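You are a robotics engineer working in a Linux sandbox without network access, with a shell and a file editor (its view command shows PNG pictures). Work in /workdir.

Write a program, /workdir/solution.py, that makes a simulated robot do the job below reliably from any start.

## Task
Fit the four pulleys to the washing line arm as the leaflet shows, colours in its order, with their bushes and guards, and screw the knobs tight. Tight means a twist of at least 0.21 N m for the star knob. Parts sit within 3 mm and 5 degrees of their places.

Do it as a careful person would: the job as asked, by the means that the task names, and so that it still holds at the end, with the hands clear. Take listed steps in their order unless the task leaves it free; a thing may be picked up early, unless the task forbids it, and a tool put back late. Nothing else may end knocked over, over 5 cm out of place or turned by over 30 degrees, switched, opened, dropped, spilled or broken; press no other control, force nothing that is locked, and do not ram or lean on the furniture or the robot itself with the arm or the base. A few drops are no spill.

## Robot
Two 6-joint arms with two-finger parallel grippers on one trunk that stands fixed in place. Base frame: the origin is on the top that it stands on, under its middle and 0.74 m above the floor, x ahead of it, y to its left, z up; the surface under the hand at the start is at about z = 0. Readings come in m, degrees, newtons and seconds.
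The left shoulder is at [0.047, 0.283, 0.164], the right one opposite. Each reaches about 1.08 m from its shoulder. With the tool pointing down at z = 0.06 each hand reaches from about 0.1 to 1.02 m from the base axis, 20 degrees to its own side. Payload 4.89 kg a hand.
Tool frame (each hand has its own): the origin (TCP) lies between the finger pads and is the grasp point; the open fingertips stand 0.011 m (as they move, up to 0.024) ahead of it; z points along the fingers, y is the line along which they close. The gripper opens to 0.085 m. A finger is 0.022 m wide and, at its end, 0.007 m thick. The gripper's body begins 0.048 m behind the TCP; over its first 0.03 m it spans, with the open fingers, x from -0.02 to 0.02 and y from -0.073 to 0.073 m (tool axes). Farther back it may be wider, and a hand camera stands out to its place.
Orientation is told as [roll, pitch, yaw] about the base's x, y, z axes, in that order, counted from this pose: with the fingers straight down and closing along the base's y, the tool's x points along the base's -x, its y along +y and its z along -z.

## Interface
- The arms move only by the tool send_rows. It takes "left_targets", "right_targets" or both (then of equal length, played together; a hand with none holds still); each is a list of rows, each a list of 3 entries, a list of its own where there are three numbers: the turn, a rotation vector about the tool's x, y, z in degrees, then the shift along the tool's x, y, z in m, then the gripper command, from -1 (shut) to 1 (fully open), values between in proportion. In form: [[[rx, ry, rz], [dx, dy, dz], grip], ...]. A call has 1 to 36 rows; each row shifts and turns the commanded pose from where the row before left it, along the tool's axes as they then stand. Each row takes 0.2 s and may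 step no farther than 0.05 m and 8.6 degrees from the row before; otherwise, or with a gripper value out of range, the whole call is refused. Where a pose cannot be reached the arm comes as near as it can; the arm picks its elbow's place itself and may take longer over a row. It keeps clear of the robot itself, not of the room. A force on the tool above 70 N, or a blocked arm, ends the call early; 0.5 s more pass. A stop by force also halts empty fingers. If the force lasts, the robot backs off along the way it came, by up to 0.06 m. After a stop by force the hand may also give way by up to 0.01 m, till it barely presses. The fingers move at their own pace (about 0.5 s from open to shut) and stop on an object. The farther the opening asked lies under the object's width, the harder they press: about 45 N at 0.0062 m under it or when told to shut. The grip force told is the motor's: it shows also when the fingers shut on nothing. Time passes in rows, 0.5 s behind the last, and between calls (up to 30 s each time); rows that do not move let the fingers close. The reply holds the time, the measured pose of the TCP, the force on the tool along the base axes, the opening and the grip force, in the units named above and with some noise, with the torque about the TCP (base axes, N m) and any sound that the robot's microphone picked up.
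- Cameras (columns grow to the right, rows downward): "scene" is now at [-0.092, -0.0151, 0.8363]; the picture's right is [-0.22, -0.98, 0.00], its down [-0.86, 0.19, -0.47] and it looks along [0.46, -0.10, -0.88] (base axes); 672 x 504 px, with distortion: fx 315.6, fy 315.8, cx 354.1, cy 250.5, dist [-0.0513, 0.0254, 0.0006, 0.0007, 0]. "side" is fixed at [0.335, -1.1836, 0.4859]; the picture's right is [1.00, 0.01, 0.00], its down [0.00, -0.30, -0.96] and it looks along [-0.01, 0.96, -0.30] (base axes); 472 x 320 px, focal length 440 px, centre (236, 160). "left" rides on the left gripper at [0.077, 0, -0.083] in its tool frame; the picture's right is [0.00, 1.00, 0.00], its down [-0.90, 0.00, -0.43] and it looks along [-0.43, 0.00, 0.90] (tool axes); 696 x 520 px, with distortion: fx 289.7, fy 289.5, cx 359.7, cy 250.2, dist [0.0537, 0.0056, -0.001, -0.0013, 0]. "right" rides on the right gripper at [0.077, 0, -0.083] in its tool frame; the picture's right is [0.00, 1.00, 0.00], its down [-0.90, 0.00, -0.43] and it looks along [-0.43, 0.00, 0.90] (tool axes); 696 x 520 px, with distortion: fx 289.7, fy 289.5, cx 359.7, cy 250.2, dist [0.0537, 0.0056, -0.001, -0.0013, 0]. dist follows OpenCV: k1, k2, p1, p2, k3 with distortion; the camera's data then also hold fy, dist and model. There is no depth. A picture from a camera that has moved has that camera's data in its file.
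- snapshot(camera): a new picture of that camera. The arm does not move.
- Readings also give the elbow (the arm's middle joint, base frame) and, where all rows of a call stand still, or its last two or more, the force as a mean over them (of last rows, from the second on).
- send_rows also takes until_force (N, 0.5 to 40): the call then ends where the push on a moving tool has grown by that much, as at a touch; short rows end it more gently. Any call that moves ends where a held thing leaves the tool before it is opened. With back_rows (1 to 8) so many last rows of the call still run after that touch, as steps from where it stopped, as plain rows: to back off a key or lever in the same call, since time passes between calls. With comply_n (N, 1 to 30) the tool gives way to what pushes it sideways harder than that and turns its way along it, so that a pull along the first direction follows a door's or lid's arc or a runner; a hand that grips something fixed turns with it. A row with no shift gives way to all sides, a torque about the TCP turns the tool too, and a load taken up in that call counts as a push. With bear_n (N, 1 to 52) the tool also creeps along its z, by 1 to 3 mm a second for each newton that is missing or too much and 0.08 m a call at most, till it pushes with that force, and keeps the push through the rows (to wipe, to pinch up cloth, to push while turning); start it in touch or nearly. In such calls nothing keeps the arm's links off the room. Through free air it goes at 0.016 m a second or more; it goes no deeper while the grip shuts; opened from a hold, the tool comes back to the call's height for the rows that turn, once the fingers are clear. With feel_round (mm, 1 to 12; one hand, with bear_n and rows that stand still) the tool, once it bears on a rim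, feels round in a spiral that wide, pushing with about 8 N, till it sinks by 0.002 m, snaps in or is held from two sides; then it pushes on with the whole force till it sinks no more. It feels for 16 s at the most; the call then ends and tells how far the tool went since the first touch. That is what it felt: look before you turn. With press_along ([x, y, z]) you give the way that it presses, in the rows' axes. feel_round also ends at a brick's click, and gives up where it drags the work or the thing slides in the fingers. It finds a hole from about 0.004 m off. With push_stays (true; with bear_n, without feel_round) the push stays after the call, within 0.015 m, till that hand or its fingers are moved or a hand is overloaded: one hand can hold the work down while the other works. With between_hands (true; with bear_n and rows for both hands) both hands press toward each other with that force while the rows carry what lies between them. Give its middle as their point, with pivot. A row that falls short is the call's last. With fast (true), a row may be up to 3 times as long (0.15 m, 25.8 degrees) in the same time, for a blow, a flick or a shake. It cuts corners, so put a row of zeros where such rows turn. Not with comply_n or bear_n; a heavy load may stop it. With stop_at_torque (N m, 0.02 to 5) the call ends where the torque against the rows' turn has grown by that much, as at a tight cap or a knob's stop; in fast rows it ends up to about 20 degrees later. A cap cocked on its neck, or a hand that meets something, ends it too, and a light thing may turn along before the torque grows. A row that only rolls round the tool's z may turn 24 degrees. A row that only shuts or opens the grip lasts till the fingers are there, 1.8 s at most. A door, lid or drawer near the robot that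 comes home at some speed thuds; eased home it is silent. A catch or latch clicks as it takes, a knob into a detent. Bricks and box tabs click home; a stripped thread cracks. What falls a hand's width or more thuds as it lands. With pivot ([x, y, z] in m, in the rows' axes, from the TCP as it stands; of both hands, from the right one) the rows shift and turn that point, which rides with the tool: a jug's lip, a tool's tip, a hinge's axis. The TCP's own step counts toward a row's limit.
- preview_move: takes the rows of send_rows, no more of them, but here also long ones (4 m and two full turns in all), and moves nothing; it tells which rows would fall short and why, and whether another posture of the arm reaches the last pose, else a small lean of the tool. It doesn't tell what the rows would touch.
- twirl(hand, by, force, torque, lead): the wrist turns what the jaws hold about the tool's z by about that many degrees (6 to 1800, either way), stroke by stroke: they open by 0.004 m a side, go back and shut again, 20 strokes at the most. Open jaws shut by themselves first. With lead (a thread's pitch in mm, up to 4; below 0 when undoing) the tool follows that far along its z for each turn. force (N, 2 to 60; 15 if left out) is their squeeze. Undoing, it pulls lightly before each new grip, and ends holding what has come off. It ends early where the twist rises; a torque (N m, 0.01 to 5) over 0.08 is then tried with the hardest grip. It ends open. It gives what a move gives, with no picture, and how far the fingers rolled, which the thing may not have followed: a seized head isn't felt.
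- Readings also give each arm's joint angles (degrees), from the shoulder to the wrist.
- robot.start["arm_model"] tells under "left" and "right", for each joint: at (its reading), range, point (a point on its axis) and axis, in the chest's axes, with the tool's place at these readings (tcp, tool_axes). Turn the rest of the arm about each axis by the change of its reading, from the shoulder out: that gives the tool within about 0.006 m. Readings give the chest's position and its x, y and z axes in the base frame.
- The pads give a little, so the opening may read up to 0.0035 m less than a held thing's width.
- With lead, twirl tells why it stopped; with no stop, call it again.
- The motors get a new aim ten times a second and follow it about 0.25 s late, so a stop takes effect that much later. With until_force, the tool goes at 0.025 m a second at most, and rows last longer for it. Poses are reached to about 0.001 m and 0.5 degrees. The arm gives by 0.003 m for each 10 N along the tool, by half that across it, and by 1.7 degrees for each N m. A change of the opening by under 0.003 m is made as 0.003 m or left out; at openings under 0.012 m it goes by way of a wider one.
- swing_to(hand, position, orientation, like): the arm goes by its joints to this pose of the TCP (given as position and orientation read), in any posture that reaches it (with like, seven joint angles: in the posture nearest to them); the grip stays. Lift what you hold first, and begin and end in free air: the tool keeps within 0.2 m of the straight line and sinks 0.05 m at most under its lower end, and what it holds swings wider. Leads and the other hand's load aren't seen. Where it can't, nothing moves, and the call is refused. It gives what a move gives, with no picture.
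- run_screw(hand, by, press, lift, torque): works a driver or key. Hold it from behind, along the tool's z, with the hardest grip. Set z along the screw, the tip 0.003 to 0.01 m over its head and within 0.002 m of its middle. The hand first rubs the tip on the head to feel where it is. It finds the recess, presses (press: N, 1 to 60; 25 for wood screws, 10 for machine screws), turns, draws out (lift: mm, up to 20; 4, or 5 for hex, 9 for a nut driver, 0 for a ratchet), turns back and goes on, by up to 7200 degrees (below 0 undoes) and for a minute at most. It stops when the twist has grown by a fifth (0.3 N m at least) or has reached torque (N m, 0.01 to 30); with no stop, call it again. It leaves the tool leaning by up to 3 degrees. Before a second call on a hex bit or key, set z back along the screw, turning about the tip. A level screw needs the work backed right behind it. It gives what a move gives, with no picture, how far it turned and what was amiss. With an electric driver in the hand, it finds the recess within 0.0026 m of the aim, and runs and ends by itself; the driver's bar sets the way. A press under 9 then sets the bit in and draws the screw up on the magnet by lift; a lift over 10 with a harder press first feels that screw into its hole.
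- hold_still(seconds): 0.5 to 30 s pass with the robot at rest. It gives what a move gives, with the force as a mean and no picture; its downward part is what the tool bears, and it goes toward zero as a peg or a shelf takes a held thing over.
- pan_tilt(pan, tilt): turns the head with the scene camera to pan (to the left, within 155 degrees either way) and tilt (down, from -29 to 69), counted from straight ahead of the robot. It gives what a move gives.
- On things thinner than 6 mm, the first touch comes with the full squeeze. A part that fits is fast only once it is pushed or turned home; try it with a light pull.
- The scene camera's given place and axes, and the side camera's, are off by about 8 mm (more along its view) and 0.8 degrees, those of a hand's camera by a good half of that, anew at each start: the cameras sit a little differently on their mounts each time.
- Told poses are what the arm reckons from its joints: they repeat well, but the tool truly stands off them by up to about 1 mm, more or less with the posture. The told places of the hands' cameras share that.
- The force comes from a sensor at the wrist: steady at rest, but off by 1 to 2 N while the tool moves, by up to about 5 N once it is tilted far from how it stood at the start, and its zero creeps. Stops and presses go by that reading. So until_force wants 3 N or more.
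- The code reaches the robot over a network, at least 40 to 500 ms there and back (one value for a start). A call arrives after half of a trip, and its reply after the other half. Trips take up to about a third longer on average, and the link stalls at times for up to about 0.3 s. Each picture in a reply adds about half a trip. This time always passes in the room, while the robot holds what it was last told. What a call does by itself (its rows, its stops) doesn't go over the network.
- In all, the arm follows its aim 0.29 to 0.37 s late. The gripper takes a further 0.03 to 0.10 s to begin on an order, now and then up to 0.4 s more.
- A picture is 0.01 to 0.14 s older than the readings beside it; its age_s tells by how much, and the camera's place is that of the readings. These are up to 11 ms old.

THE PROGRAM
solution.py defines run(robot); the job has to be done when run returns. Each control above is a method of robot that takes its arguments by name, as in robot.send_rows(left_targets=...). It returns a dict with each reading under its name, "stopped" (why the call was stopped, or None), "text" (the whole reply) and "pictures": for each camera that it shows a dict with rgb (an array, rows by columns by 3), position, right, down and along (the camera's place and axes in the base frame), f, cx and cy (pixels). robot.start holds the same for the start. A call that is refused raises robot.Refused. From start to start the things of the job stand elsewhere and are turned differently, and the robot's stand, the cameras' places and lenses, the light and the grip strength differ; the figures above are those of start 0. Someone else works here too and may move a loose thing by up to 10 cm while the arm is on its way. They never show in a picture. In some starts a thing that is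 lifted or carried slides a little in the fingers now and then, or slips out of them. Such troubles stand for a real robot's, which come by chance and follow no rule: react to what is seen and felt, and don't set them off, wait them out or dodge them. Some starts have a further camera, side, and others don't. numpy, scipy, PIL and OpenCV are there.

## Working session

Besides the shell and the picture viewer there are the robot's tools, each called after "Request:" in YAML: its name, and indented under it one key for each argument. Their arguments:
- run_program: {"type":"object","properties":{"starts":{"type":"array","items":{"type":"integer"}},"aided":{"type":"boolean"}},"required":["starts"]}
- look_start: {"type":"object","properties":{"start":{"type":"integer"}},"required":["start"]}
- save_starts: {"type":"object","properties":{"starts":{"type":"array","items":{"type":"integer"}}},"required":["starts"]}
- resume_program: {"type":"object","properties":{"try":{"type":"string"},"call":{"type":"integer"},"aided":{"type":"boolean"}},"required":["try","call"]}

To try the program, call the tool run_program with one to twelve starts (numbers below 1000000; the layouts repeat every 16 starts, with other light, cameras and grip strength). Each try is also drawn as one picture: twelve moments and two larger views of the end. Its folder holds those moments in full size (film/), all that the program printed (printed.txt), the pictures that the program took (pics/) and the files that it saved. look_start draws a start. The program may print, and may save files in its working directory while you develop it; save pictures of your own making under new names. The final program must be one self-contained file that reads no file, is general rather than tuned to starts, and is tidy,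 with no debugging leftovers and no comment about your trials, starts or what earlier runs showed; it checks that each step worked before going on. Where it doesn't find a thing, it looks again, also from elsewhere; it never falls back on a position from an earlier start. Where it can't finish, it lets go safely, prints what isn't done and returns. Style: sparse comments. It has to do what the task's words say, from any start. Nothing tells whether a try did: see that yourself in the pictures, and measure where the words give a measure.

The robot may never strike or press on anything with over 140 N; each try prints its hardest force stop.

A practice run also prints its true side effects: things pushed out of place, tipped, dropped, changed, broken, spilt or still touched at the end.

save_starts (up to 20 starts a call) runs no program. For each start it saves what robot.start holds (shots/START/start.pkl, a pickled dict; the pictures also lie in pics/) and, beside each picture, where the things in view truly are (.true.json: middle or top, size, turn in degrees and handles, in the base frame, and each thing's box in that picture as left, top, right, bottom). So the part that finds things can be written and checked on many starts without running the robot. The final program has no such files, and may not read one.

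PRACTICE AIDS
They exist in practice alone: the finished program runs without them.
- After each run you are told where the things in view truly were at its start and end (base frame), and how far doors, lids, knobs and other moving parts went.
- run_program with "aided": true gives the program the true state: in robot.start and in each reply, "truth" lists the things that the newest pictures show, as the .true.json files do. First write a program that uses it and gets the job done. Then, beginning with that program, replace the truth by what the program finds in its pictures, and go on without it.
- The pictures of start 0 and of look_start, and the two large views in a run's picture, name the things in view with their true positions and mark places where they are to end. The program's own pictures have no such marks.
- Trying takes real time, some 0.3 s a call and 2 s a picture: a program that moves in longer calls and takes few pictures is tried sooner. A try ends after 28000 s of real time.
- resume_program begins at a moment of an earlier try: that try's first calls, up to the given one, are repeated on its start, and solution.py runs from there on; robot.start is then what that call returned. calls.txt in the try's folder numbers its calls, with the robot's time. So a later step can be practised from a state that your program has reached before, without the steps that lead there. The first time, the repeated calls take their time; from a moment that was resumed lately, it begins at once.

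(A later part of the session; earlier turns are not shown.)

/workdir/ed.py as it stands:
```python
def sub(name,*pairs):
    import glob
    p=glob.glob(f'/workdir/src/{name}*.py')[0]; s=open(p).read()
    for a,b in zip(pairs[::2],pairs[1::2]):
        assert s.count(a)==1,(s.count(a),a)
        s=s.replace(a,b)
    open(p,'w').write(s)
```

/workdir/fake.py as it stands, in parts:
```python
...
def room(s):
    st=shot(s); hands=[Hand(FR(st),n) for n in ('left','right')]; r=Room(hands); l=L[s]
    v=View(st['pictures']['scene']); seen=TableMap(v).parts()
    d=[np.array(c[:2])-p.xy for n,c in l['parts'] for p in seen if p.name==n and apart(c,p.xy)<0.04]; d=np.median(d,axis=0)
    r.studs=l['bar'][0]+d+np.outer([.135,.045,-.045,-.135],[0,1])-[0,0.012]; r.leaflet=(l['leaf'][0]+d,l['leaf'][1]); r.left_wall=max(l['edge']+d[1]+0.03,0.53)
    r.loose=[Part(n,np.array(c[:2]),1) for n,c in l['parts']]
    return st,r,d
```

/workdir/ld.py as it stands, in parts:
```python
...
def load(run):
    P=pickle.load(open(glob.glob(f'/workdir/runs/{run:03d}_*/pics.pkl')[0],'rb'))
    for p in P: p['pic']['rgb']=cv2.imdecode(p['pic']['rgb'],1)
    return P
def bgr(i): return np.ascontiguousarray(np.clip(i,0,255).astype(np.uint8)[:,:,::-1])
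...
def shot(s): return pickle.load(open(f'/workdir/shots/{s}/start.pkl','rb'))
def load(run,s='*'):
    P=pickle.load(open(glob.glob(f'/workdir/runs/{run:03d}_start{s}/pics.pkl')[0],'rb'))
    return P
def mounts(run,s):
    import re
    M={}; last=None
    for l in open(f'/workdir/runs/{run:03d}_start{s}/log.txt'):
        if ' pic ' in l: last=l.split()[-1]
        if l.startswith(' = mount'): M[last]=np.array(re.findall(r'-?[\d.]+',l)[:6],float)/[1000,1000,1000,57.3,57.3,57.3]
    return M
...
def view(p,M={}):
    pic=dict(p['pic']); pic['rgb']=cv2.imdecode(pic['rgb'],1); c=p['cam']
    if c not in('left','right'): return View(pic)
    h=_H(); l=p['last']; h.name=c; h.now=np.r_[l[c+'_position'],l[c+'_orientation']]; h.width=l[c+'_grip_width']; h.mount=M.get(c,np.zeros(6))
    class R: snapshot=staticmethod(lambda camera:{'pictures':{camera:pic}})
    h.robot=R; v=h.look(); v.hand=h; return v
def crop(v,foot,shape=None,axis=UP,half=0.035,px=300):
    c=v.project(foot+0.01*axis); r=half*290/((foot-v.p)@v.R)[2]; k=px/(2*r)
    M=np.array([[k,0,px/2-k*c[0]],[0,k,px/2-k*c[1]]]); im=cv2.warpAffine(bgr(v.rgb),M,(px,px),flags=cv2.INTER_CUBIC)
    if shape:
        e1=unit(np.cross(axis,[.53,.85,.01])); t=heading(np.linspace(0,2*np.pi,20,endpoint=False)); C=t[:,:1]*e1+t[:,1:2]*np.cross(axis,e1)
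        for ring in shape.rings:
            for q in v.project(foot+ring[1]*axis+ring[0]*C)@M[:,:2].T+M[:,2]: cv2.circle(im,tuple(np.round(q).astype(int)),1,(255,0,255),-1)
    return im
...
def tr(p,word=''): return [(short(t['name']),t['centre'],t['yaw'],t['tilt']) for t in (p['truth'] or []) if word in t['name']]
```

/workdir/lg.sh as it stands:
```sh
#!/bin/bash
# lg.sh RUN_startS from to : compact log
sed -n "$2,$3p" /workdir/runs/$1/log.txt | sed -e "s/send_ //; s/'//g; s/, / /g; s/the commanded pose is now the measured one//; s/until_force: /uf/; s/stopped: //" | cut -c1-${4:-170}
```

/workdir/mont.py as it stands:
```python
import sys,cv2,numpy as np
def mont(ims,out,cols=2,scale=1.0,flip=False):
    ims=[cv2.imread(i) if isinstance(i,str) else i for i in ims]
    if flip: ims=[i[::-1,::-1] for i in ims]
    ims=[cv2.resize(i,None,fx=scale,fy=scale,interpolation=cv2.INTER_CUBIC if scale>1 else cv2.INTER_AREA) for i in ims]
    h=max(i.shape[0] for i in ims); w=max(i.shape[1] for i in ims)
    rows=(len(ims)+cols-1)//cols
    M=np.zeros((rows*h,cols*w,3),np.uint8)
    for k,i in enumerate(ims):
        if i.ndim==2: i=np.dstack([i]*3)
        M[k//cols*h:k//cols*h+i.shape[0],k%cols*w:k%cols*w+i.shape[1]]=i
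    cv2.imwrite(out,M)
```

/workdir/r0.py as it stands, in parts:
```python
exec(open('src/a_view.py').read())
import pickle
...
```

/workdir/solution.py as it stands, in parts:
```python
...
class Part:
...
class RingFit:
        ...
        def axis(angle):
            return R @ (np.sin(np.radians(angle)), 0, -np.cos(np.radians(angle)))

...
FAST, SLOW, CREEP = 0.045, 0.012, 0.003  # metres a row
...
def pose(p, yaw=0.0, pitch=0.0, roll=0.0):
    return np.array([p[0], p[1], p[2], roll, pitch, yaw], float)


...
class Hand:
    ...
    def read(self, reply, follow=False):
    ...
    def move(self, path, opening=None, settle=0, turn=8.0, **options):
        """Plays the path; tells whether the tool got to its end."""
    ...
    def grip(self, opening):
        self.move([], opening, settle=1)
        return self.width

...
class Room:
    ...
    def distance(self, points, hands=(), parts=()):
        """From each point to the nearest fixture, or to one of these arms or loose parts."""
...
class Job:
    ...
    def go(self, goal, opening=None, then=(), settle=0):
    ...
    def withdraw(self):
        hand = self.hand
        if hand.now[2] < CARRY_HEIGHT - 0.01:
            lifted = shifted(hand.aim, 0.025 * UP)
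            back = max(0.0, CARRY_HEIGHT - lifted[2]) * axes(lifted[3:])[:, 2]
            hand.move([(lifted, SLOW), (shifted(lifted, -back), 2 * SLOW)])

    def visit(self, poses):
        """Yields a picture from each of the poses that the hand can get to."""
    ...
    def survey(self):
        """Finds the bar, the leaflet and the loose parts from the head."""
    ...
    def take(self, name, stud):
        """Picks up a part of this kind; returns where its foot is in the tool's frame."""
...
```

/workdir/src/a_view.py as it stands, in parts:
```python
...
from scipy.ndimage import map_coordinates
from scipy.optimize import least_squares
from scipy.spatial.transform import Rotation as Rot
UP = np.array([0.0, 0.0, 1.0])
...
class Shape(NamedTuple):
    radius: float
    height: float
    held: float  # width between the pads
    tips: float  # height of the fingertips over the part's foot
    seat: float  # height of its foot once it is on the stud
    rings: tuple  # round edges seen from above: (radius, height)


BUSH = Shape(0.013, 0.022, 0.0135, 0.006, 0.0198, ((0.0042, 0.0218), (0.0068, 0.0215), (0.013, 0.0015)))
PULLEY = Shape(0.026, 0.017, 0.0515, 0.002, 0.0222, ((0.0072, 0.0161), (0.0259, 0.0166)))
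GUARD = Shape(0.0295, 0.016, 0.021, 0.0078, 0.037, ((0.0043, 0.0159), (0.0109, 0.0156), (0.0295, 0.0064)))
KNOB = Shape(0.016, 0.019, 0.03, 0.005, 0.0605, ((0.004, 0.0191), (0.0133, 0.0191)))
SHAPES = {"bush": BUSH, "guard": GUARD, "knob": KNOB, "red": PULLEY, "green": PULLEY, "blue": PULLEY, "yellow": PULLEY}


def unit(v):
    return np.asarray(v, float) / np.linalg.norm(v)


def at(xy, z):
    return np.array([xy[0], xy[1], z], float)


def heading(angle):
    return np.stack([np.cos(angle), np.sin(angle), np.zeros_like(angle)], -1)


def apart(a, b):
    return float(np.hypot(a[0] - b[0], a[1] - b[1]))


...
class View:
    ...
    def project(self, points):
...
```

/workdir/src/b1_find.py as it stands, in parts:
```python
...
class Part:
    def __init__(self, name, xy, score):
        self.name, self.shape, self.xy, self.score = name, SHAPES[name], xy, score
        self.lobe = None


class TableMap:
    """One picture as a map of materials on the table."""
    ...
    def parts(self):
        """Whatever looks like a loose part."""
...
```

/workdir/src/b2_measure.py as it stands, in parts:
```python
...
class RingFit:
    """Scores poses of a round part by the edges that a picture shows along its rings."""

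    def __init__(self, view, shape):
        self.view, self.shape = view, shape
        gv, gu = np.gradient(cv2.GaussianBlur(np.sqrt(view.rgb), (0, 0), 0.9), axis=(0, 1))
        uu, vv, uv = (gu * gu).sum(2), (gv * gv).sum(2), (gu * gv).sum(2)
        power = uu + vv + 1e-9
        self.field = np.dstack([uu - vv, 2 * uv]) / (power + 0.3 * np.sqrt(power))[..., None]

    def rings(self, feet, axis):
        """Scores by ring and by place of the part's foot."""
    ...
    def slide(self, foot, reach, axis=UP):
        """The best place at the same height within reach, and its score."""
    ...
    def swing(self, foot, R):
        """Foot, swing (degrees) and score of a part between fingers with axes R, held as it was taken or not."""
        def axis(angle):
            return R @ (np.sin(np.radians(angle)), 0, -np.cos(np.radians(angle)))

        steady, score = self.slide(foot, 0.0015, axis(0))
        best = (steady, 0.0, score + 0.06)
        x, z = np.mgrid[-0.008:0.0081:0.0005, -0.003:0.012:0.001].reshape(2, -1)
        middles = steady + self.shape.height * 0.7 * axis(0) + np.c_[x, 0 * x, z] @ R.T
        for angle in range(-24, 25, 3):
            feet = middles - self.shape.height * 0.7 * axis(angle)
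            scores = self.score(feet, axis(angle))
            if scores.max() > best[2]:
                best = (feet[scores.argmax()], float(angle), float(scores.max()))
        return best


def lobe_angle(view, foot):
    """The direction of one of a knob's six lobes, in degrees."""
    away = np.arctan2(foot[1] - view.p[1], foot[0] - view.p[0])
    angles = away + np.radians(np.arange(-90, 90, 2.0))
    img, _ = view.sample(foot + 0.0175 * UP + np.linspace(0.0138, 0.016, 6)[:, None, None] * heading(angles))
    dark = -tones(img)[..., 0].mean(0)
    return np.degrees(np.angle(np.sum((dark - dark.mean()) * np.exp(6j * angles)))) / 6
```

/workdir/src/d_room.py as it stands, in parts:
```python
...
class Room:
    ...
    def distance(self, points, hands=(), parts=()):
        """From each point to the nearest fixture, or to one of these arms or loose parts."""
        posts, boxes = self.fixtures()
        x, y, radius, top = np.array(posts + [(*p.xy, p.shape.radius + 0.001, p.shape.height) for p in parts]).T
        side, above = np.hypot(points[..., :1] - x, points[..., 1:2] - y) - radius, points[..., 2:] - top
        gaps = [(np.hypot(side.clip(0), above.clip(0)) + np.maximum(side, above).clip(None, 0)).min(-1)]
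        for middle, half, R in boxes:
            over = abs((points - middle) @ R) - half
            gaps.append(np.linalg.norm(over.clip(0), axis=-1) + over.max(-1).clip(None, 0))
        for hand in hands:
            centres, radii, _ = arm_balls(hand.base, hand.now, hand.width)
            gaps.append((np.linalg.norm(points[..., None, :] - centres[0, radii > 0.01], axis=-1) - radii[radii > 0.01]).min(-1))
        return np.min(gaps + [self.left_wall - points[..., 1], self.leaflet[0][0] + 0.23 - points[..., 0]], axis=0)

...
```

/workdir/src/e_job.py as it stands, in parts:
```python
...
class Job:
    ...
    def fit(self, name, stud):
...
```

View /workdir/v/a.png

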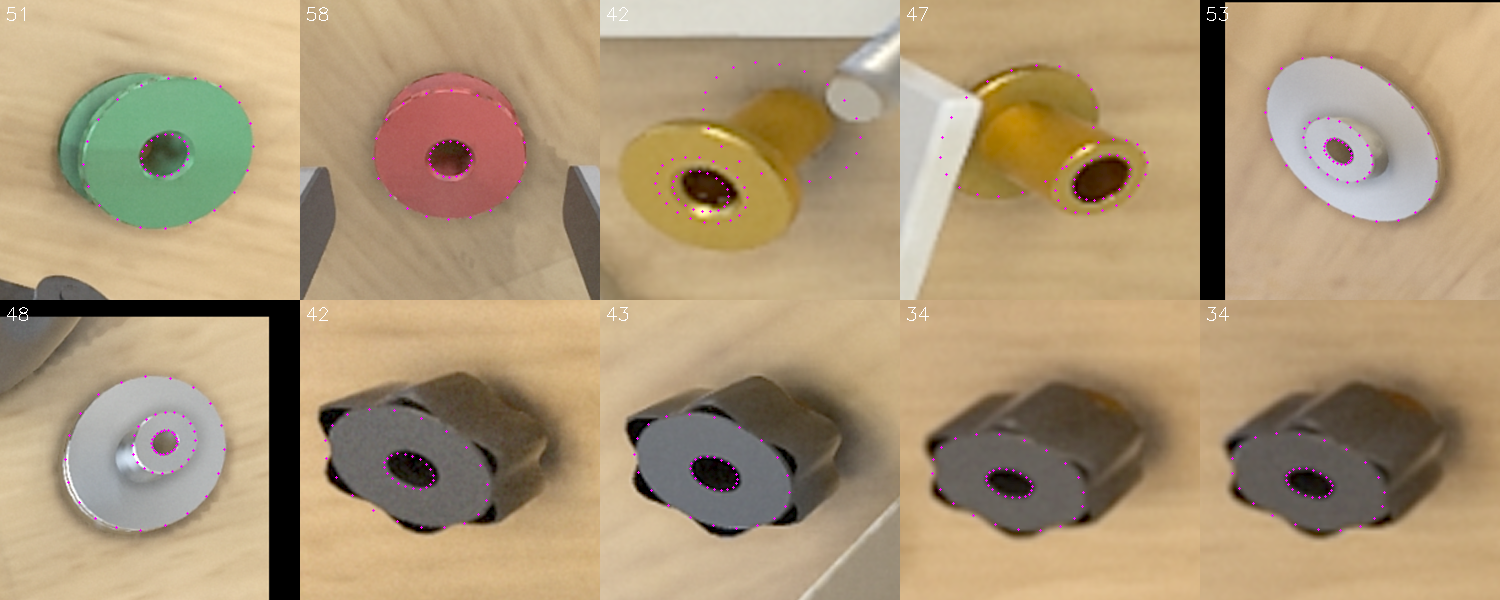

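```bash
cd /workdir && ./lg.sh 008_start7 1 3000 135 | grep -A2 "l  \[2[01].*\] \[.* \(19\|20\).. -\(59\|60\)" | cut -c1-150; python - <<'E'
from ld import *
P=load(8,7); M=mounts(8,7); ims=[]
for p in P:
    l=p['last']
    if p['cam']=='left' and abs(l['left_orientation'][2]+60)<2 and not ims:
        v=view(p,M); ims.append(bgr(v.rgb)); r=1.3*v.p[2]; t=TableMap(v,corner=v.p[:2]-r,size=(2*r,2*r)); print([(q.name,q.xy.round(3),round(q.score,2)) for q in t.parts()])
v=view([p for p in P if p['cam']=='scene'][2]); ims.append(bgr(v.rgb))
mont(ims,'v/a.png',2,1.0)
E
```

```text
  #96 183s l  [209.4 159.8 220.4] [-0.1 19.9 -60.0] F [0.4 -0.4 -1.0] Mz 0.01 w85.1 0.0 
  #97 pic 36 left
 = observe (yellow(299.1,412.0|1.00) red(444.6,321.4|1.00) knob(241.1,156.1|1.00) bush(90.7,300.5|1.00) green(376.9,238.9|1.00))
--
  #129 243s l  [208.3 159.3 220.5] [0.2 20.1 -59.5] F [0.6 -0.6 -1.0] Mz 0.0 w85.1 0.2 
  #130 pic 45 left
 = observe (yellow(299.6,411.8|1.00) red(444.9,321.0|1.00) knob(241.1,156.2|1.00) green(377.0,238.6|1.00))
--
  #139 261s l  [208.8 159.0 220.6] [0.1 20.1 -59.7] F [0.5 -1.0 -1.3] Mz -0.02 w84.8 0.0 
  #140 pic 50 left
 = observe (yellow(299.3,412.3|1.00) red(444.7,321.6|1.00) knob(241.3,156.3|1.00) green(377.0,239.3|1.00))
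--
  #149 280s l  [208.8 159.1 220.7] [0.2 20.3 -59.8] F [0.6 -0.4 -1.1] Mz -0.01 w85.1 0.1 
  #150 pic 55 left
 = observe (yellow(299.3,412.2|1.00) red(444.8,321.4|1.00) knob(241.4,156.2|1.00) green(377.0,238.9|1.00))
--
  #186 350s l  [208.8 158.6 219.8] [0.0 20.2 -59.9] F [0.8 -0.5 -1.3] Mz 0.01 w85.1 0.0 
  #187 pic 72 left
 = observe (yellow(299.0,412.0|1.00) red(444.4,321.4|1.00) knob(241.1,156.0|1.00) green(376.5,239.0|1.00))
--
  #201 383s l  [208.5 157.8 218.7] [0.1 20.3 -59.8] F [0.5 -0.7 -1.4] Mz 0.0 w85.1 0.0 
  #202 pic 79 left
 = observe (yellow(299.0,412.2|1.00) red(444.3,321.6|1.00) knob(241.0,156.1|1.00) green(376.6,239.0|1.00))
--
  #212 402s l  [210.4 158.9 220.3] [0.0 19.6 -59.7] F [0.2 -0.7 -1.3] Mz -0.02 w85.1 0.1 
  #213 pic 84 left
 = observe (yellow(299.2,412.0|1.00) red(444.7,321.5|1.00) knob(241.4,156.1|1.00) green(376.8,239.0|1.00))
[('yellow', array([0.3  , 0.414]), 0.99), ('red', array([0.444, 0.322]), 0.99), ('knob', array([0.244, 0.156]), 0.9), ('bush', array([0.092, 0.298]), 0.88), ('green', array([0.378, 0.24 ]), 0.85), ('guard', array([0.302, 0.056]), 0.66), ('blue', array([0.168, 0.088]), 0.59), ('knob', array([0.008, 0.042]), 0.57), ('guard', array([0.302, 0.13 ]), 0.56), ('guard', array([-0.106,  0.05 ]), 0.54), ('knob', array([0.064, 0.354]), 0.54), ('knob', array([0.11, 0.38]), 0.54)]
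```

View /workdir/v/a.png

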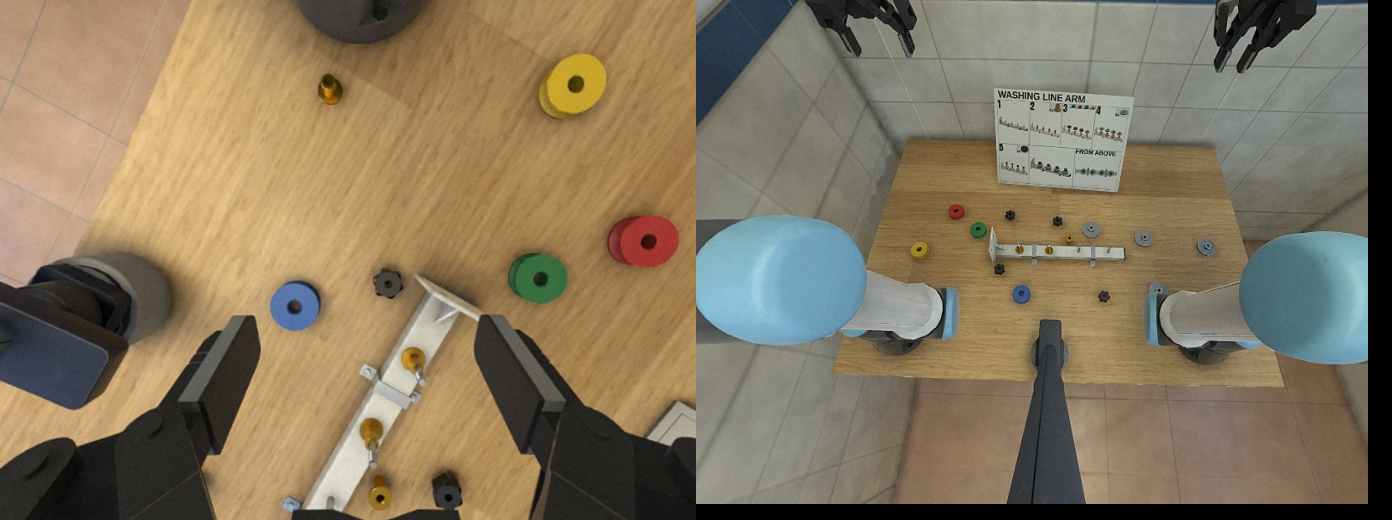

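```bash
cd /workdir && python - <<'E'
from ed import sub
s=open('src/a_view.py').read()
a=s.index('    rings: tuple'); b=s.index('SHAPES =')
s=s[:a]+'''    rings: tuple  # round edges seen from above: (radius, height)
    drums: tuple  # its body, the widest piece first: (radius, lower end, upper end)

    def rest(self, axis):
        """The height of the foot when the part touches the table with its axis this way."""
        return max(r * np.hypot(*axis[:2]) - h * axis[2] for r, *ends in self.drums for h in ends)


BUSH = Shape(0.013, 0.022, 0.0135, 0.006, 0.0198, ((0.0042, 0.0218), (0.0068, 0.0215), (0.013, 0.0015)),
             ((0.013, 0.0, 0.002), (0.007, 0.002, 0.022)))
PULLEY = Shape(0.026, 0.017, 0.0515, 0.002, 0.0222, ((0.0072, 0.0161), (0.0259, 0.0166)),
               ((0.026, 0.0, 0.017),))
GUARD = Shape(0.0295, 0.016, 0.021, 0.0078, 0.037, ((0.0043, 0.0159), (0.0109, 0.0156), (0.0295, 0.0064)),
              ((0.0295, 0.0, 0.0064), (0.0109, 0.0064, 0.016)))
KNOB = Shape(0.016, 0.019, 0.03, 0.005, 0.0605, ((0.004, 0.0191), (0.0133, 0.0191)),
             ((0.0148, 0.005, 0.019), (0.008, 0.0, 0.005)))
'''+s[b:]
open('src/a_view.py','w').write(s)
E
cat > exp3.py <<'E'


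def run(robot):
    job = Job(robot); job.survey(); room = job.room
    for name in ('knob', 'bush', 'guard', 'yellow'):
        shape = SHAPES[name]
        for attempt in range(3):
            try:
                held = job.take(name, 1); break
            except Setback as e:
                print(e); job.withdraw()
        hand = job.hand
        spots = room.studs.mean(0) + np.mgrid[0.09:0.17:0.02, -0.45:0.3:0.02].reshape(2, -1).T
        spot = spots[room.distance(np.c_[spots, np.full(len(spots), 0.02)], parts=room.loose).argmax()]
        print('spot', spot)
        k = int(robot.start['pictures']['scene']['f'] * 10) % 2
        if name == 'yellow': q = pose(at(spot, 0.07), -90, 72)
        elif name == 'guard': q = pose(at(spot, 0.19), -90, 112)
        else: q = pose(at(spot, 0.07), -90, 72) if k else pose(at(spot, 0.14), -90, 95)
        job.go(pose(at(spot, 0.2), -60, 0))
        hand.move([(pose(at(spot, 0.2), -30, q[4]), FAST), (pose(q, -30, q[4]), SLOW)], settle=1)
        hand.grip(0.085)
        hand.move([(pose(at(spot, 0.25), -30, q[4]), FAST), (pose(at(spot, 0.25), 0, 0), FAST)], settle=2)
        rep = robot.snapshot(camera=hand.name)
        things = [t for t in rep['truth'] if name in t['name']]
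        t = min(things, key=lambda t: apart(t['centre'], spot) - 0.2 * (t['tilt'] > 10))
        print(name, t['centre'], t['tilt'], t['size'], t['foot_top_z'])
        room.loose.append(Part('red', np.array(t['centre'][:2]), 1))
        c = np.array(t['centre'])
        for v in job.visit([pose(at(c, 0.135), 0), pose(at(c, 0.1), -90), pose(at(c, 0.1), 20), pose(at(c, 0.1), 130)]): pass
E
cat src/*.py exp3.py dev.py > solution.py && python -c "import solution" && python -c "
from ld import *
print([(s,int(shot(s)['pictures']['scene']['f']*10)%2) for s in (0,9,16,25,32,4,20)])"
```

```text
[(0, 0), (9, 0), (16, 0), (25, 0), (32, 1), (4, 0), (20, 0)]
```

Request:
run_program:
  starts: [32,4,25]
  aided: true

```text
start 32: the program ran to its end; ended at 201 s after 97 calls; force stops 0; side effects: none; picture: runs/009_start32/film.png
truly, at the start (base frame, m): brass bush middle [0.431, 0.263, 0.011], turned -167.0 degrees; green pulley middle [0.268, 0.241, 0.009], turned 111.0 degrees; line guard middle [0.302, -0.312, 0.008], turned -36.0 degrees; brass bush middle [0.44, -0.004, 0.011], turned -180.0 degrees; red pulley middle [0.346, 0.384, 0.009], turned -63.0 degrees; line guard middle [0.113, -0.151, 0.008], turned -170.0 degrees; brass bush middle [0.529, 0.002, 0.011], turned 157.0 degrees; blue pulley middle [0.581, 0.186, 0.009], turned -157.0 degrees; line guard middle [0.416, -0.292, 0.008], turned -105.0 degrees; brass bush middle [0.421, 0.046, 0.011], turned 30.0 degrees; yellow pulley middle [0.16, 0.033, 0.009], turned 97.0 degrees; line guard middle [0.173, -0.333, 0.008], turned -98.0 degrees; star knob middle [0.394, -0.207, 0.01], turned -78.0 degrees; star knob middle [0.235, 0.061, 0.01], turned 119.0 degrees; star knob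 middle [0.435, -0.102, 0.01], turned 147.0 degrees; star knob middle [0.218, -0.058, 0.01], turned 99.0 degrees
truly, at the end (base frame, m): brass bush middle [0.431, 0.263, 0.011], turned -167.0 degrees; green pulley middle [0.268, 0.241, 0.009], turned 111.0 degrees; line guard middle [0.302, -0.312, 0.008], turned -36.0 degrees; brass bush middle [0.443, -0.003, 0.011], turned -177.0 degrees; red pulley middle [0.346, 0.384, 0.009], turned -63.0 degrees; line guard middle [0.115, -0.152, 0.008], turned -171.0 degrees; brass bush middle [0.529, 0.002, 0.011], turned 157.0 degrees; blue pulley middle [0.581, 0.186, 0.009], turned -157.0 degrees; line guard middle [0.405, -0.052, 0.008], turned 84.0 degrees; brass bush middle [0.451, 0.089, 0.01], turned -140.0 degrees; yellow pulley middle [0.16, 0.033, 0.009], turned 97.0 degrees; line guard middle [0.173, -0.333, 0.008], turned -98.0 degrees; star knob middle [0.395, -0.208, 0.01], turned -78.0 degrees; star knob middle [0.44, -0.439, 0.013], turned 85.0 degrees; star knob middle [0.435, -0.102, 0.01], turned 147.0 degrees; star knob middle [0.218, -0.058, 0.01], turned 99.0 degrees
^^^^^^^^^^^^^^^^^^^^^^^^^^^^^^^^^
  File "solution.py", line 1195, in _init
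    if _count[0] > _MAX: raise RuntimeError('too many setbacks: %s' % (a,))
                         ^^^^^^^^^^^^^^^^^^^^^^^^^^^^^^^^^^^^^^^^^^^^^^^^^^
RuntimeError: too many setbacks: ('the arm stopped on its way (None)',)

9, 0.013] 39 [0.032, 0.032, 0.019] [-0.007, 0.033]
spot [0.4347092  0.11457994]
bush [0.451, 0.089, 0.01] 106 [0.026, 0.026, 0.022] [-0.009, 0.028]
it didn't come up with the hand
spot [ 0.4547092  -0.32542006]
guard [0.405, -0.052, 0.008] 180 [0.059, 0.059, 0.016] [0.0, 0.016]
the arm stopped on its way (None)
the arm stopped on its way (None)
the arm stopped on its way (None)
spot [ 0.4547092  -0.32542006]
RuntimeError: too many setbacks: ('the arm stopped on its way (None)',)
real 179 cpu 28

start 4: the program ran to its end; ended at 88 s after 41 calls; force stops 0; side effects: none; picture: runs/009_start4/film.png
truly, at the start (base frame, m): brass bush middle [0.216, 0.095, 0.011], turned -159.0 degrees; green pulley middle [0.463, 0.24, 0.009], turned 34.0 degrees; line guard middle [0.283, -0.485, 0.008], turned -159.0 degrees; brass bush middle [0.359, 0.075, 0.011], turned 45.0 degrees; red pulley middle [0.12, 0.17, 0.009], turned -122.0 degrees; line guard middle [0.454, -0.261, 0.008], turned -84.0 degrees; brass bush middle [0.432, -0.012, 0.011], turned -95.0 degrees; blue pulley middle [0.201, -0.026, 0.009], turned -1.0 degrees; line guard middle [0.19, -0.144, 0.008], turned -48.0 degrees; brass bush middle [0.471, 0.044, 0.011], turned 65.0 degrees; yellow pulley middle [0.539, 0.124, 0.009], turned -42.0 degrees; line guard middle [0.164, -0.258, 0.008], turned 25.0 degrees; star knob middle [0.324, 0.15, 0.01], turned -76.0 degrees; star knob middle [0.378, -0.266, 0.01], turned -114.0 degrees; star knob middle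 [0.537, -0.427, 0.01], turned 171.0 degrees; star knob middle [0.423, -0.094, 0.01], turned -123.0 degrees
truly, at the end (base frame, m): brass bush middle [0.216, 0.095, 0.011], turned -159.0 degrees; green pulley middle [0.463, 0.24, 0.009], turned 34.0 degrees; line guard middle [0.283, -0.485, 0.008], turned -159.0 degrees; brass bush middle [0.359, 0.075, 0.011], turned 45.0 degrees; red pulley middle [0.12, 0.17, 0.009], turned -122.0 degrees; line guard middle [0.454, -0.261, 0.008], turned -84.0 degrees; brass bush middle [0.432, -0.012, 0.011], turned -95.0 degrees; blue pulley middle [0.201, -0.026, 0.009], turned -1.0 degrees; line guard middle [0.19, -0.144, 0.008], turned -48.0 degrees; brass bush middle [0.471, 0.044, 0.011], turned 65.0 degrees; yellow pulley middle [0.539, 0.124, 0.009], turned -42.0 degrees; line guard middle [0.164, -0.258, 0.008], turned 25.0 degrees; star knob middle [0.324, 0.15, 0.01], turned -76.0 degrees; star knob middle [0.378, -0.266, 0.01], turned -114.0 degrees; star knob middle [0.537, -0.427, 0.01], turned 171.0 degrees; star knob middle [0.359, -0.53, 0.01], turned -90.0 degrees
1203, in run
    _run(spy)
    ~~~~^^^^^
  File "solution.py", line 1129, in run
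    job.go(pose(at(spot, 0.2), -60, 0))
    ~~~~~~^^^^^^^^^^^^^^^^^^^^^^^^^^^^^
  File "solution.py", line 772, in go
    raise Setback("found no free way for the arm")
<run_path>.Setback: found no free way for the arm

spot [ 0.45463076 -0.5852363 ]
knob [0.359, -0.53, 0.01] 180 [0.032, 0.032, 0.019] [0.0, 0.019]
found no free way for the arm
found no free way for the arm
found no free way for the arm
spot [ 0.41463076 -0.4052363 ]
<run_path>.Setback: found no free way for the arm
real 109 cpu 41

start 25: the program ran to its end; ended at 90 s after 41 calls; force stops 0; side effects: none; picture: runs/009_start25/film.png
truly, at the start (base frame, m): brass bush middle [0.374, -0.016, 0.011], turned -37.0 degrees; green pulley middle [0.171, -0.151, 0.009], turned -22.0 degrees; line guard middle [0.128, -0.539, 0.008], turned 170.0 degrees; brass bush middle [0.209, -0.252, 0.011], turned -64.0 degrees; red pulley middle [0.231, 0.25, 0.009], turned 95.0 degrees; line guard middle [0.175, -0.36, 0.008], turned -1.0 degrees; brass bush middle [0.484, 0.146, 0.011], turned 41.0 degrees; blue pulley middle [0.399, -0.105, 0.009], turned -4.0 degrees; line guard middle [0.46, -0.42, 0.008], turned -109.0 degrees; brass bush middle [0.44, -0.323, 0.011], turned -87.0 degrees; yellow pulley middle [0.221, 0.094, 0.009], turned -6.0 degrees; line guard middle [0.237, -0.497, 0.008], turned -96.0 degrees; star knob middle [0.499, -0.261, 0.01], turned -95.0 degrees; star knob middle [0.289, -0.378, 0.01], turned 50.0 degrees; star knob middle [0.42, 0.043, 0.01], turned -20.0 degrees; star knob middle [0.417, -0.216, 0.01], turned 164.0 degrees
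truly, at the end (base frame, m): brass bush middle [0.374, -0.016, 0.011], turned -37.0 degrees; green pulley middle [0.171, -0.151, 0.009], turned -22.0 degrees; line guard middle [0.128, -0.539, 0.008], turned 170.0 degrees; brass bush middle [0.209, -0.252, 0.011], turned -64.0 degrees; red pulley middle [0.231, 0.25, 0.009], turned 95.0 degrees; line guard middle [0.175, -0.36, 0.008], turned -1.0 degrees; brass bush middle [0.484, 0.146, 0.011], turned 41.0 degrees; blue pulley middle [0.399, -0.105, 0.009], turned -4.0 degrees; line guard middle [0.46, -0.42, 0.008], turned -109.0 degrees; brass bush middle [0.44, -0.323, 0.011], turned -87.0 degrees; yellow pulley middle [0.221, 0.094, 0.009], turned -6.0 degrees; line guard middle [0.236, -0.497, 0.008], turned -96.0 degrees; star knob middle [0.456, -0.241, 0.01], turned 1.0 degrees; star knob middle [0.289, -0.378, 0.01], turned 50.0 degrees; star knob middle [0.364, -0.555, 0.016], turned -40.0 degrees; star knob middle [0.417, -0.216, 0.01], turned 164.0 degrees
1203, in run
    _run(spy)
    ~~~~^^^^^
  File "solution.py", line 1129, in run
    job.go(pose(at(spot, 0.2), -60, 0))
    ~~~~~~^^^^^^^^^^^^^^^^^^^^^^^^^^^^^
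  File "solution.py", line 772, in go
    raise Setback("found no free way for the arm")
<run_path>.Setback: found no free way for the arm

spot [ 0.39490965 -0.58447766]
knob [0.364, -0.555, 0.016] 90 [0.032, 0.032, 0.019] [-0.006, 0.038]
found no free way for the arm
found no free way for the arm
found no free way for the arm
spot [ 0.47490965 -0.58447766]
<run_path>.Setback: found no free way for the arm
real 106 cpu 39
```

```bash
cd /workdir && ./lg.sh 009_start4 1 3000 110 | grep -v " pic \|observe" | grep -B7 -m1 "^found no"; ./lg.sh 009_start32 1 3000 140 | grep -v " pic \|observe" | grep -A13 -B1 -m1 "^it didn"; python - <<'E'
from ld import *
ims=[]
for s in (4,25,32):
    P=load(9,s); M=mounts(9,s); cnt={}
    for p in P:
        if p['cam']=='scene': continue
        for n,c,y,t in tr(p):
            if t>10:
                v=view(p,M)
                if apart(c,v.hand.now)<0.01 and cnt.get(n,0)<3:
                    cnt[n]=cnt.get(n,0)+1
                    im=crop(v,np.array(c)-0.01*UP,half=SHAPES[n].radius*2.2,px=250); im=(255*(im/255.)**0.7).astype(np.uint8); cv2.putText(im,'%d'%t,(5,20),0,.6,(255,255,255)); ims.append(im)
mont(ims,'v/a.png',6,1.0)
E
```

```text
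spot [ 0.45463076 -0.5852363 ]
  #37 77s r  [453.5 -585.0 199.8] [0.0 -0.1 -60.1] F [0.1 0.2 -0.7] Mz -0.01 w31.6 37.5 
  #38 82s r  [453.2 -584.7 139.3] [178.9 84.9 148.8] F [0.1 0.3 1.2] Mz -0.09 w31.6 36.7 
  #39 84s r  [453.2 -584.7 139.4] [178.9 84.9 148.8] F [-0.1 0.4 1.2] Mz -0.08 w85.0 0.1 {heard: thud}
  #40 87s r  [454.5 -584.3 170.7] [128.5 87.5 -160.3] F [-1.9 -0.6 0.7] Mz 0.3 w85.0 0.0 {the right wrist lean
knob [0.359 -0.53 0.01] 180 [0.032 0.032 0.019] [0.0 0.019]
 = choose (right bush(431.7,-12.0|1.00) [431.7 -12.0 30.1 0.0 0.0 -120.0])
found no free way for the arm
  #76 156s r  [113.4 -152.4 117.9] [-0.2 -0.2 44.9] F [-0.1 -0.4 -0.1] Mz -0.01 w0.0 30.1 {row 6: the held thing left the tool stops so far:
it didnt come up with the hand
  #77 157s r  [113.2 -152.8 142.5] [-0.2 -0.1 44.9] F [-0.1 0.4 0.3] Mz 0.0 w0.0 29.8 {stops so far: 1}
 = choose (right guard(414.8,-292.9|1.00) [414.8 -292.9 31.8 0.0 0.0 0.0])
  #78 161s r  [414.9 -293.6 135.6] [0.2 -0.4 0.2] F [-0.4 0.0 0.3] Mz 0.0 w38.8 0.1 {stops so far: 1}
 = choose (right guard(415.0,-293.0|1.00) [415.0 -293.0 31.8 0.0 0.0 0.0])
  #80 164s r  [414.8 -293.5 55.3] [0.2 -0.4 0.2] F [0.2 -0.5 0.4] Mz 0.02 w38.8 0.1 {stops so far: 1}
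  #82 166s r {uf6} [415.4 -293.3 32.3] [0.2 -0.3 0.2] F [0.2 0.1 -0.2] Mz 0.02 w38.8 0.1 {stops so far: 1}
  #83 167s r  [415.4 -293.3 32.2] [0.2 -0.4 -0.3] F [0.1 0.0 0.1] Mz 0.01 w21.2 38.4 {stops so far: 1}
  #84 169s r  [414.8 -293.4 136.1] [0.2 -0.4 -0.3] F [-0.1 -0.1 -0.2] Mz 0.0 w21.2 38.9 {stops so far: 1}
 = take [0.7 0.0 32.3]
spot [ 0.4547092  -0.32542006]
  #85 172s r  [453.6 -326.1 202.2] [0.3 -0.3 -59.9] F [-0.3 0.3 0.0] Mz -0.01 w21.2 39.2 {stops so far: 1}
  #86 176s r  [454.0 -326.0 192.2] [-180.0 68.4 149.7] F [-0.7 -0.3 -1.0] Mz -0.06 w21.2 39.9 {stops so far: 1}
  #87 178s r  [454.0 -326.0 192.3] [-179.9 68.5 150.1] F [-0.6 -0.3 -1.0] Mz -0.06 w85.2 0.0 {heard: thud stops so far: 1}
```

View /workdir/v/a.png

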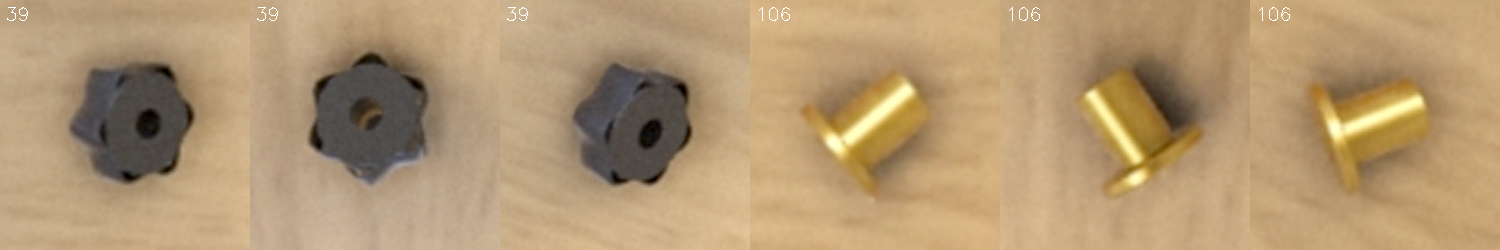

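```bash
cd /workdir
python - <<'E'
from ed import sub
sub('a_','import least_squares','import least_squares, minimize')
sub('b1','''    def __init__(self, name, xy, score):
        self.name, self.shape, self.xy, self.score = name, SHAPES[name], xy, score
        self.lobe = None
''','''    """A loose part; its score is 1 once a hand's camera has measured it."""

    def __init__(self, name, xy, score):
        self.name, self.shape, self.score, self.lobe = name, SHAPES[name], score, None
        self.place(at(xy, 0))

    def place(self, foot, axis=UP):
        self.foot, self.axis = foot, axis
        self.xy = (foot + self.shape.height / 2 * axis)[:2]
        self.top = foot[2] + self.shape.rest(-axis)
        self.standing = axis is UP
''')
sub('d_','p.shape.radius + 0.001, p.shape.height)','p.shape.radius + 0.001, p.top)')
sub('b2','def __init__(self, view, shape):','def __init__(self, view, shape, blur=0.9):','(0, 0), 0.9), axis','(0, 0), blur), axis',
'(power + 0.3 * np.sqrt(power))','(power + 0.27 / blur * np.sqrt(power))',
'''        return best


def lobe_angle''','''        return best

    def outline(self, feet, axis):
        """Scores by place of the foot, from every edge that would show with the axis this way."""
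        shape, feet = self.shape, np.atleast_2d(feet)
        centre, step = feet.mean(0), shape.radius / 7
        eye = unit(self.view.p - centre)
        e1 = unit(np.cross(axis, eye + 1e-6))
        points, ways = [], []
        for radius, *ends in shape.drums + ((shape.rings[0][0], 0, shape.height),):
            turn = heading(np.arange(0, 2 * np.pi, step / radius))
            circle = turn[:, :1] * e1 + turn[:, 1:2] * np.cross(axis, e1)
            line = np.outer(np.arange(ends[0] + step / 2, ends[1], step), axis)
            points += [h * axis + radius * circle for h in ends] + [line + radius * e1, line - radius * e1]
            ways += [np.cross(axis, circle)] * 2 + [0 * line + axis] * 2
        points, ways = np.concatenate(points), np.concatenate(ways)
        sight = points[:, None] + np.outer(np.linspace(0.0005, 0.03, 30), eye)
        h = sight @ axis
        r2 = (sight ** 2).sum(2) - h ** 2
        shown = ~np.any([(r2 < (r - 0.0003) ** 2) & (low < h) & (h < high) for r, low, high in shape.drums], axis=(0, 2))
        uv = self.view.project(centre + points[shown])
        du, dv = (self.view.project(centre + points[shown] + 0.001 * ways[shown]) - uv).T
        grid = (uv + (self.view.project(feet) - self.view.project(centre))[:, None]).astype(np.float32)
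        f = cv2.remap(self.field, grid[..., 0], grid[..., 1], cv2.INTER_LINEAR)
        length = np.hypot(du, dv) + 1e-9
        return ((f[..., 0] * (dv * dv - du * du) - 2 * f[..., 1] * du * dv) / length).sum(1) / length.max() / 60


def find_attitude(views, part):
    """Foot, axis and score of a part that may lie any way up, on the table or on something low."""
    shape, half = part.shape, part.shape.height / 2
    coarse, fine = ([RingFit(view, shape, blur) for view in views] for blur in (2.0, 0.9))
    grid = at(part.xy, 0) + np.mgrid[-0.018:0.0181:0.0015, -0.018:0.0181:0.0015, 0:1].reshape(3, -1).T
    tries = []
    for tilt, lift in itertools.product(np.radians(np.arange(0, 181, 15)), (0, 0.018)):
        for turn in np.linspace(0, 2 * np.pi, int(24 * np.sin(tilt)) + 1, endpoint=False):
            axis = np.sin(tilt) * heading(turn) + np.cos(tilt) * UP
            feet = grid + at(-half * axis, shape.rest(axis) + lift)
            scores = sum(fit.outline(feet, axis) for fit in coarse)
            tries.append((scores.max(), np.r_[feet[scores.argmax()] + half * axis, shape.radius * axis]))

    def misfit(x):
        return -np.mean([fit.outline(x[:3] - half * unit(x[3:]), unit(x[3:])) for fit in fine])

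    best = min((minimize(misfit, x, method="Nelder-Mead", options={"initial_simplex": x + 0.0015 * np.eye(7, 6, -1), "maxfev": 200})
                for _, x in sorted(tries, key=lambda t: -t[0])[:6]), key=lambda result: result.fun)
    return best.x[:3] - half * unit(best.x[3:]), unit(best.x[3:]), -best.fun


def lobe_angle''')
E
cat > att.py <<'E'
from ld import *
import sys
ims=[]
for run,s in zip(sys.argv[1::2],sys.argv[2::2]):
    P=load(int(run),s); M=mounts(int(run),s); G={}
    for p in P:
        if p['cam']=='scene' or p['last'][p['cam']+'_grasp_force']>5: continue
        pos=p['last'][p['cam']+'_position']
        for n,c,y,t in tr(p):
            if c[2]<0.03 and apart(c,pos)<0.03 and 0.08<pos[2]<0.16: G.setdefault((n,tuple(c),t),[]).append(p)
    for (n,c,t),ps in G.items():
        if t<5 and len(ims)>1: continue
        vs=[view(p,M) for p in ps[:3]]; t0=time.time()
        foot,ax,sc=find_attitude(vs,Part(n,np.array(c[:2])+[.005,-.004],1)); sh=SHAPES[n]
        f=RingFit(vs[0],sh); ft,_=f.slide(at(c,0),0.008)
        print(n,t,len(vs),'est %.0f'%np.degrees(np.arccos(ax[2])),np.round((foot+sh.height/2*ax-c)*1000,1),'%.2f'%sc,'%.1fs'%(time.time()-t0),'upright rings',f.rings(ft,UP).ravel().round(2))
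        for v in vs[:2]:
            im=crop(v,foot,sh._replace(rings=[(r,h) for r,*e in sh.drums for h in e]),ax,half=sh.radius*2,px=250); ims.append((255*(im/255.)**0.7).astype(np.uint8))
mont(ims,'v/a.png',6,1.0)
E
python att.py 9 32 8 7
```

```text
knob 0 1 est 158 [-5.6 -0.3 20.3] 0.85 1.6s upright rings [0.8  0.51]
knob 39 3 est 150 [-0.2  2.4  2.7] 0.62 4.4s upright rings [0.76 0.31]
bush 106 3 est 25 [-2.5  3.4  2.9] 0.54 5.3s upright rings [0.23 0.19 0.39]
bush 180 3 est 178 [ 0.3  0.8 -0.3] 1.13 4.9s upright rings [0.77 0.41 0.27]
```

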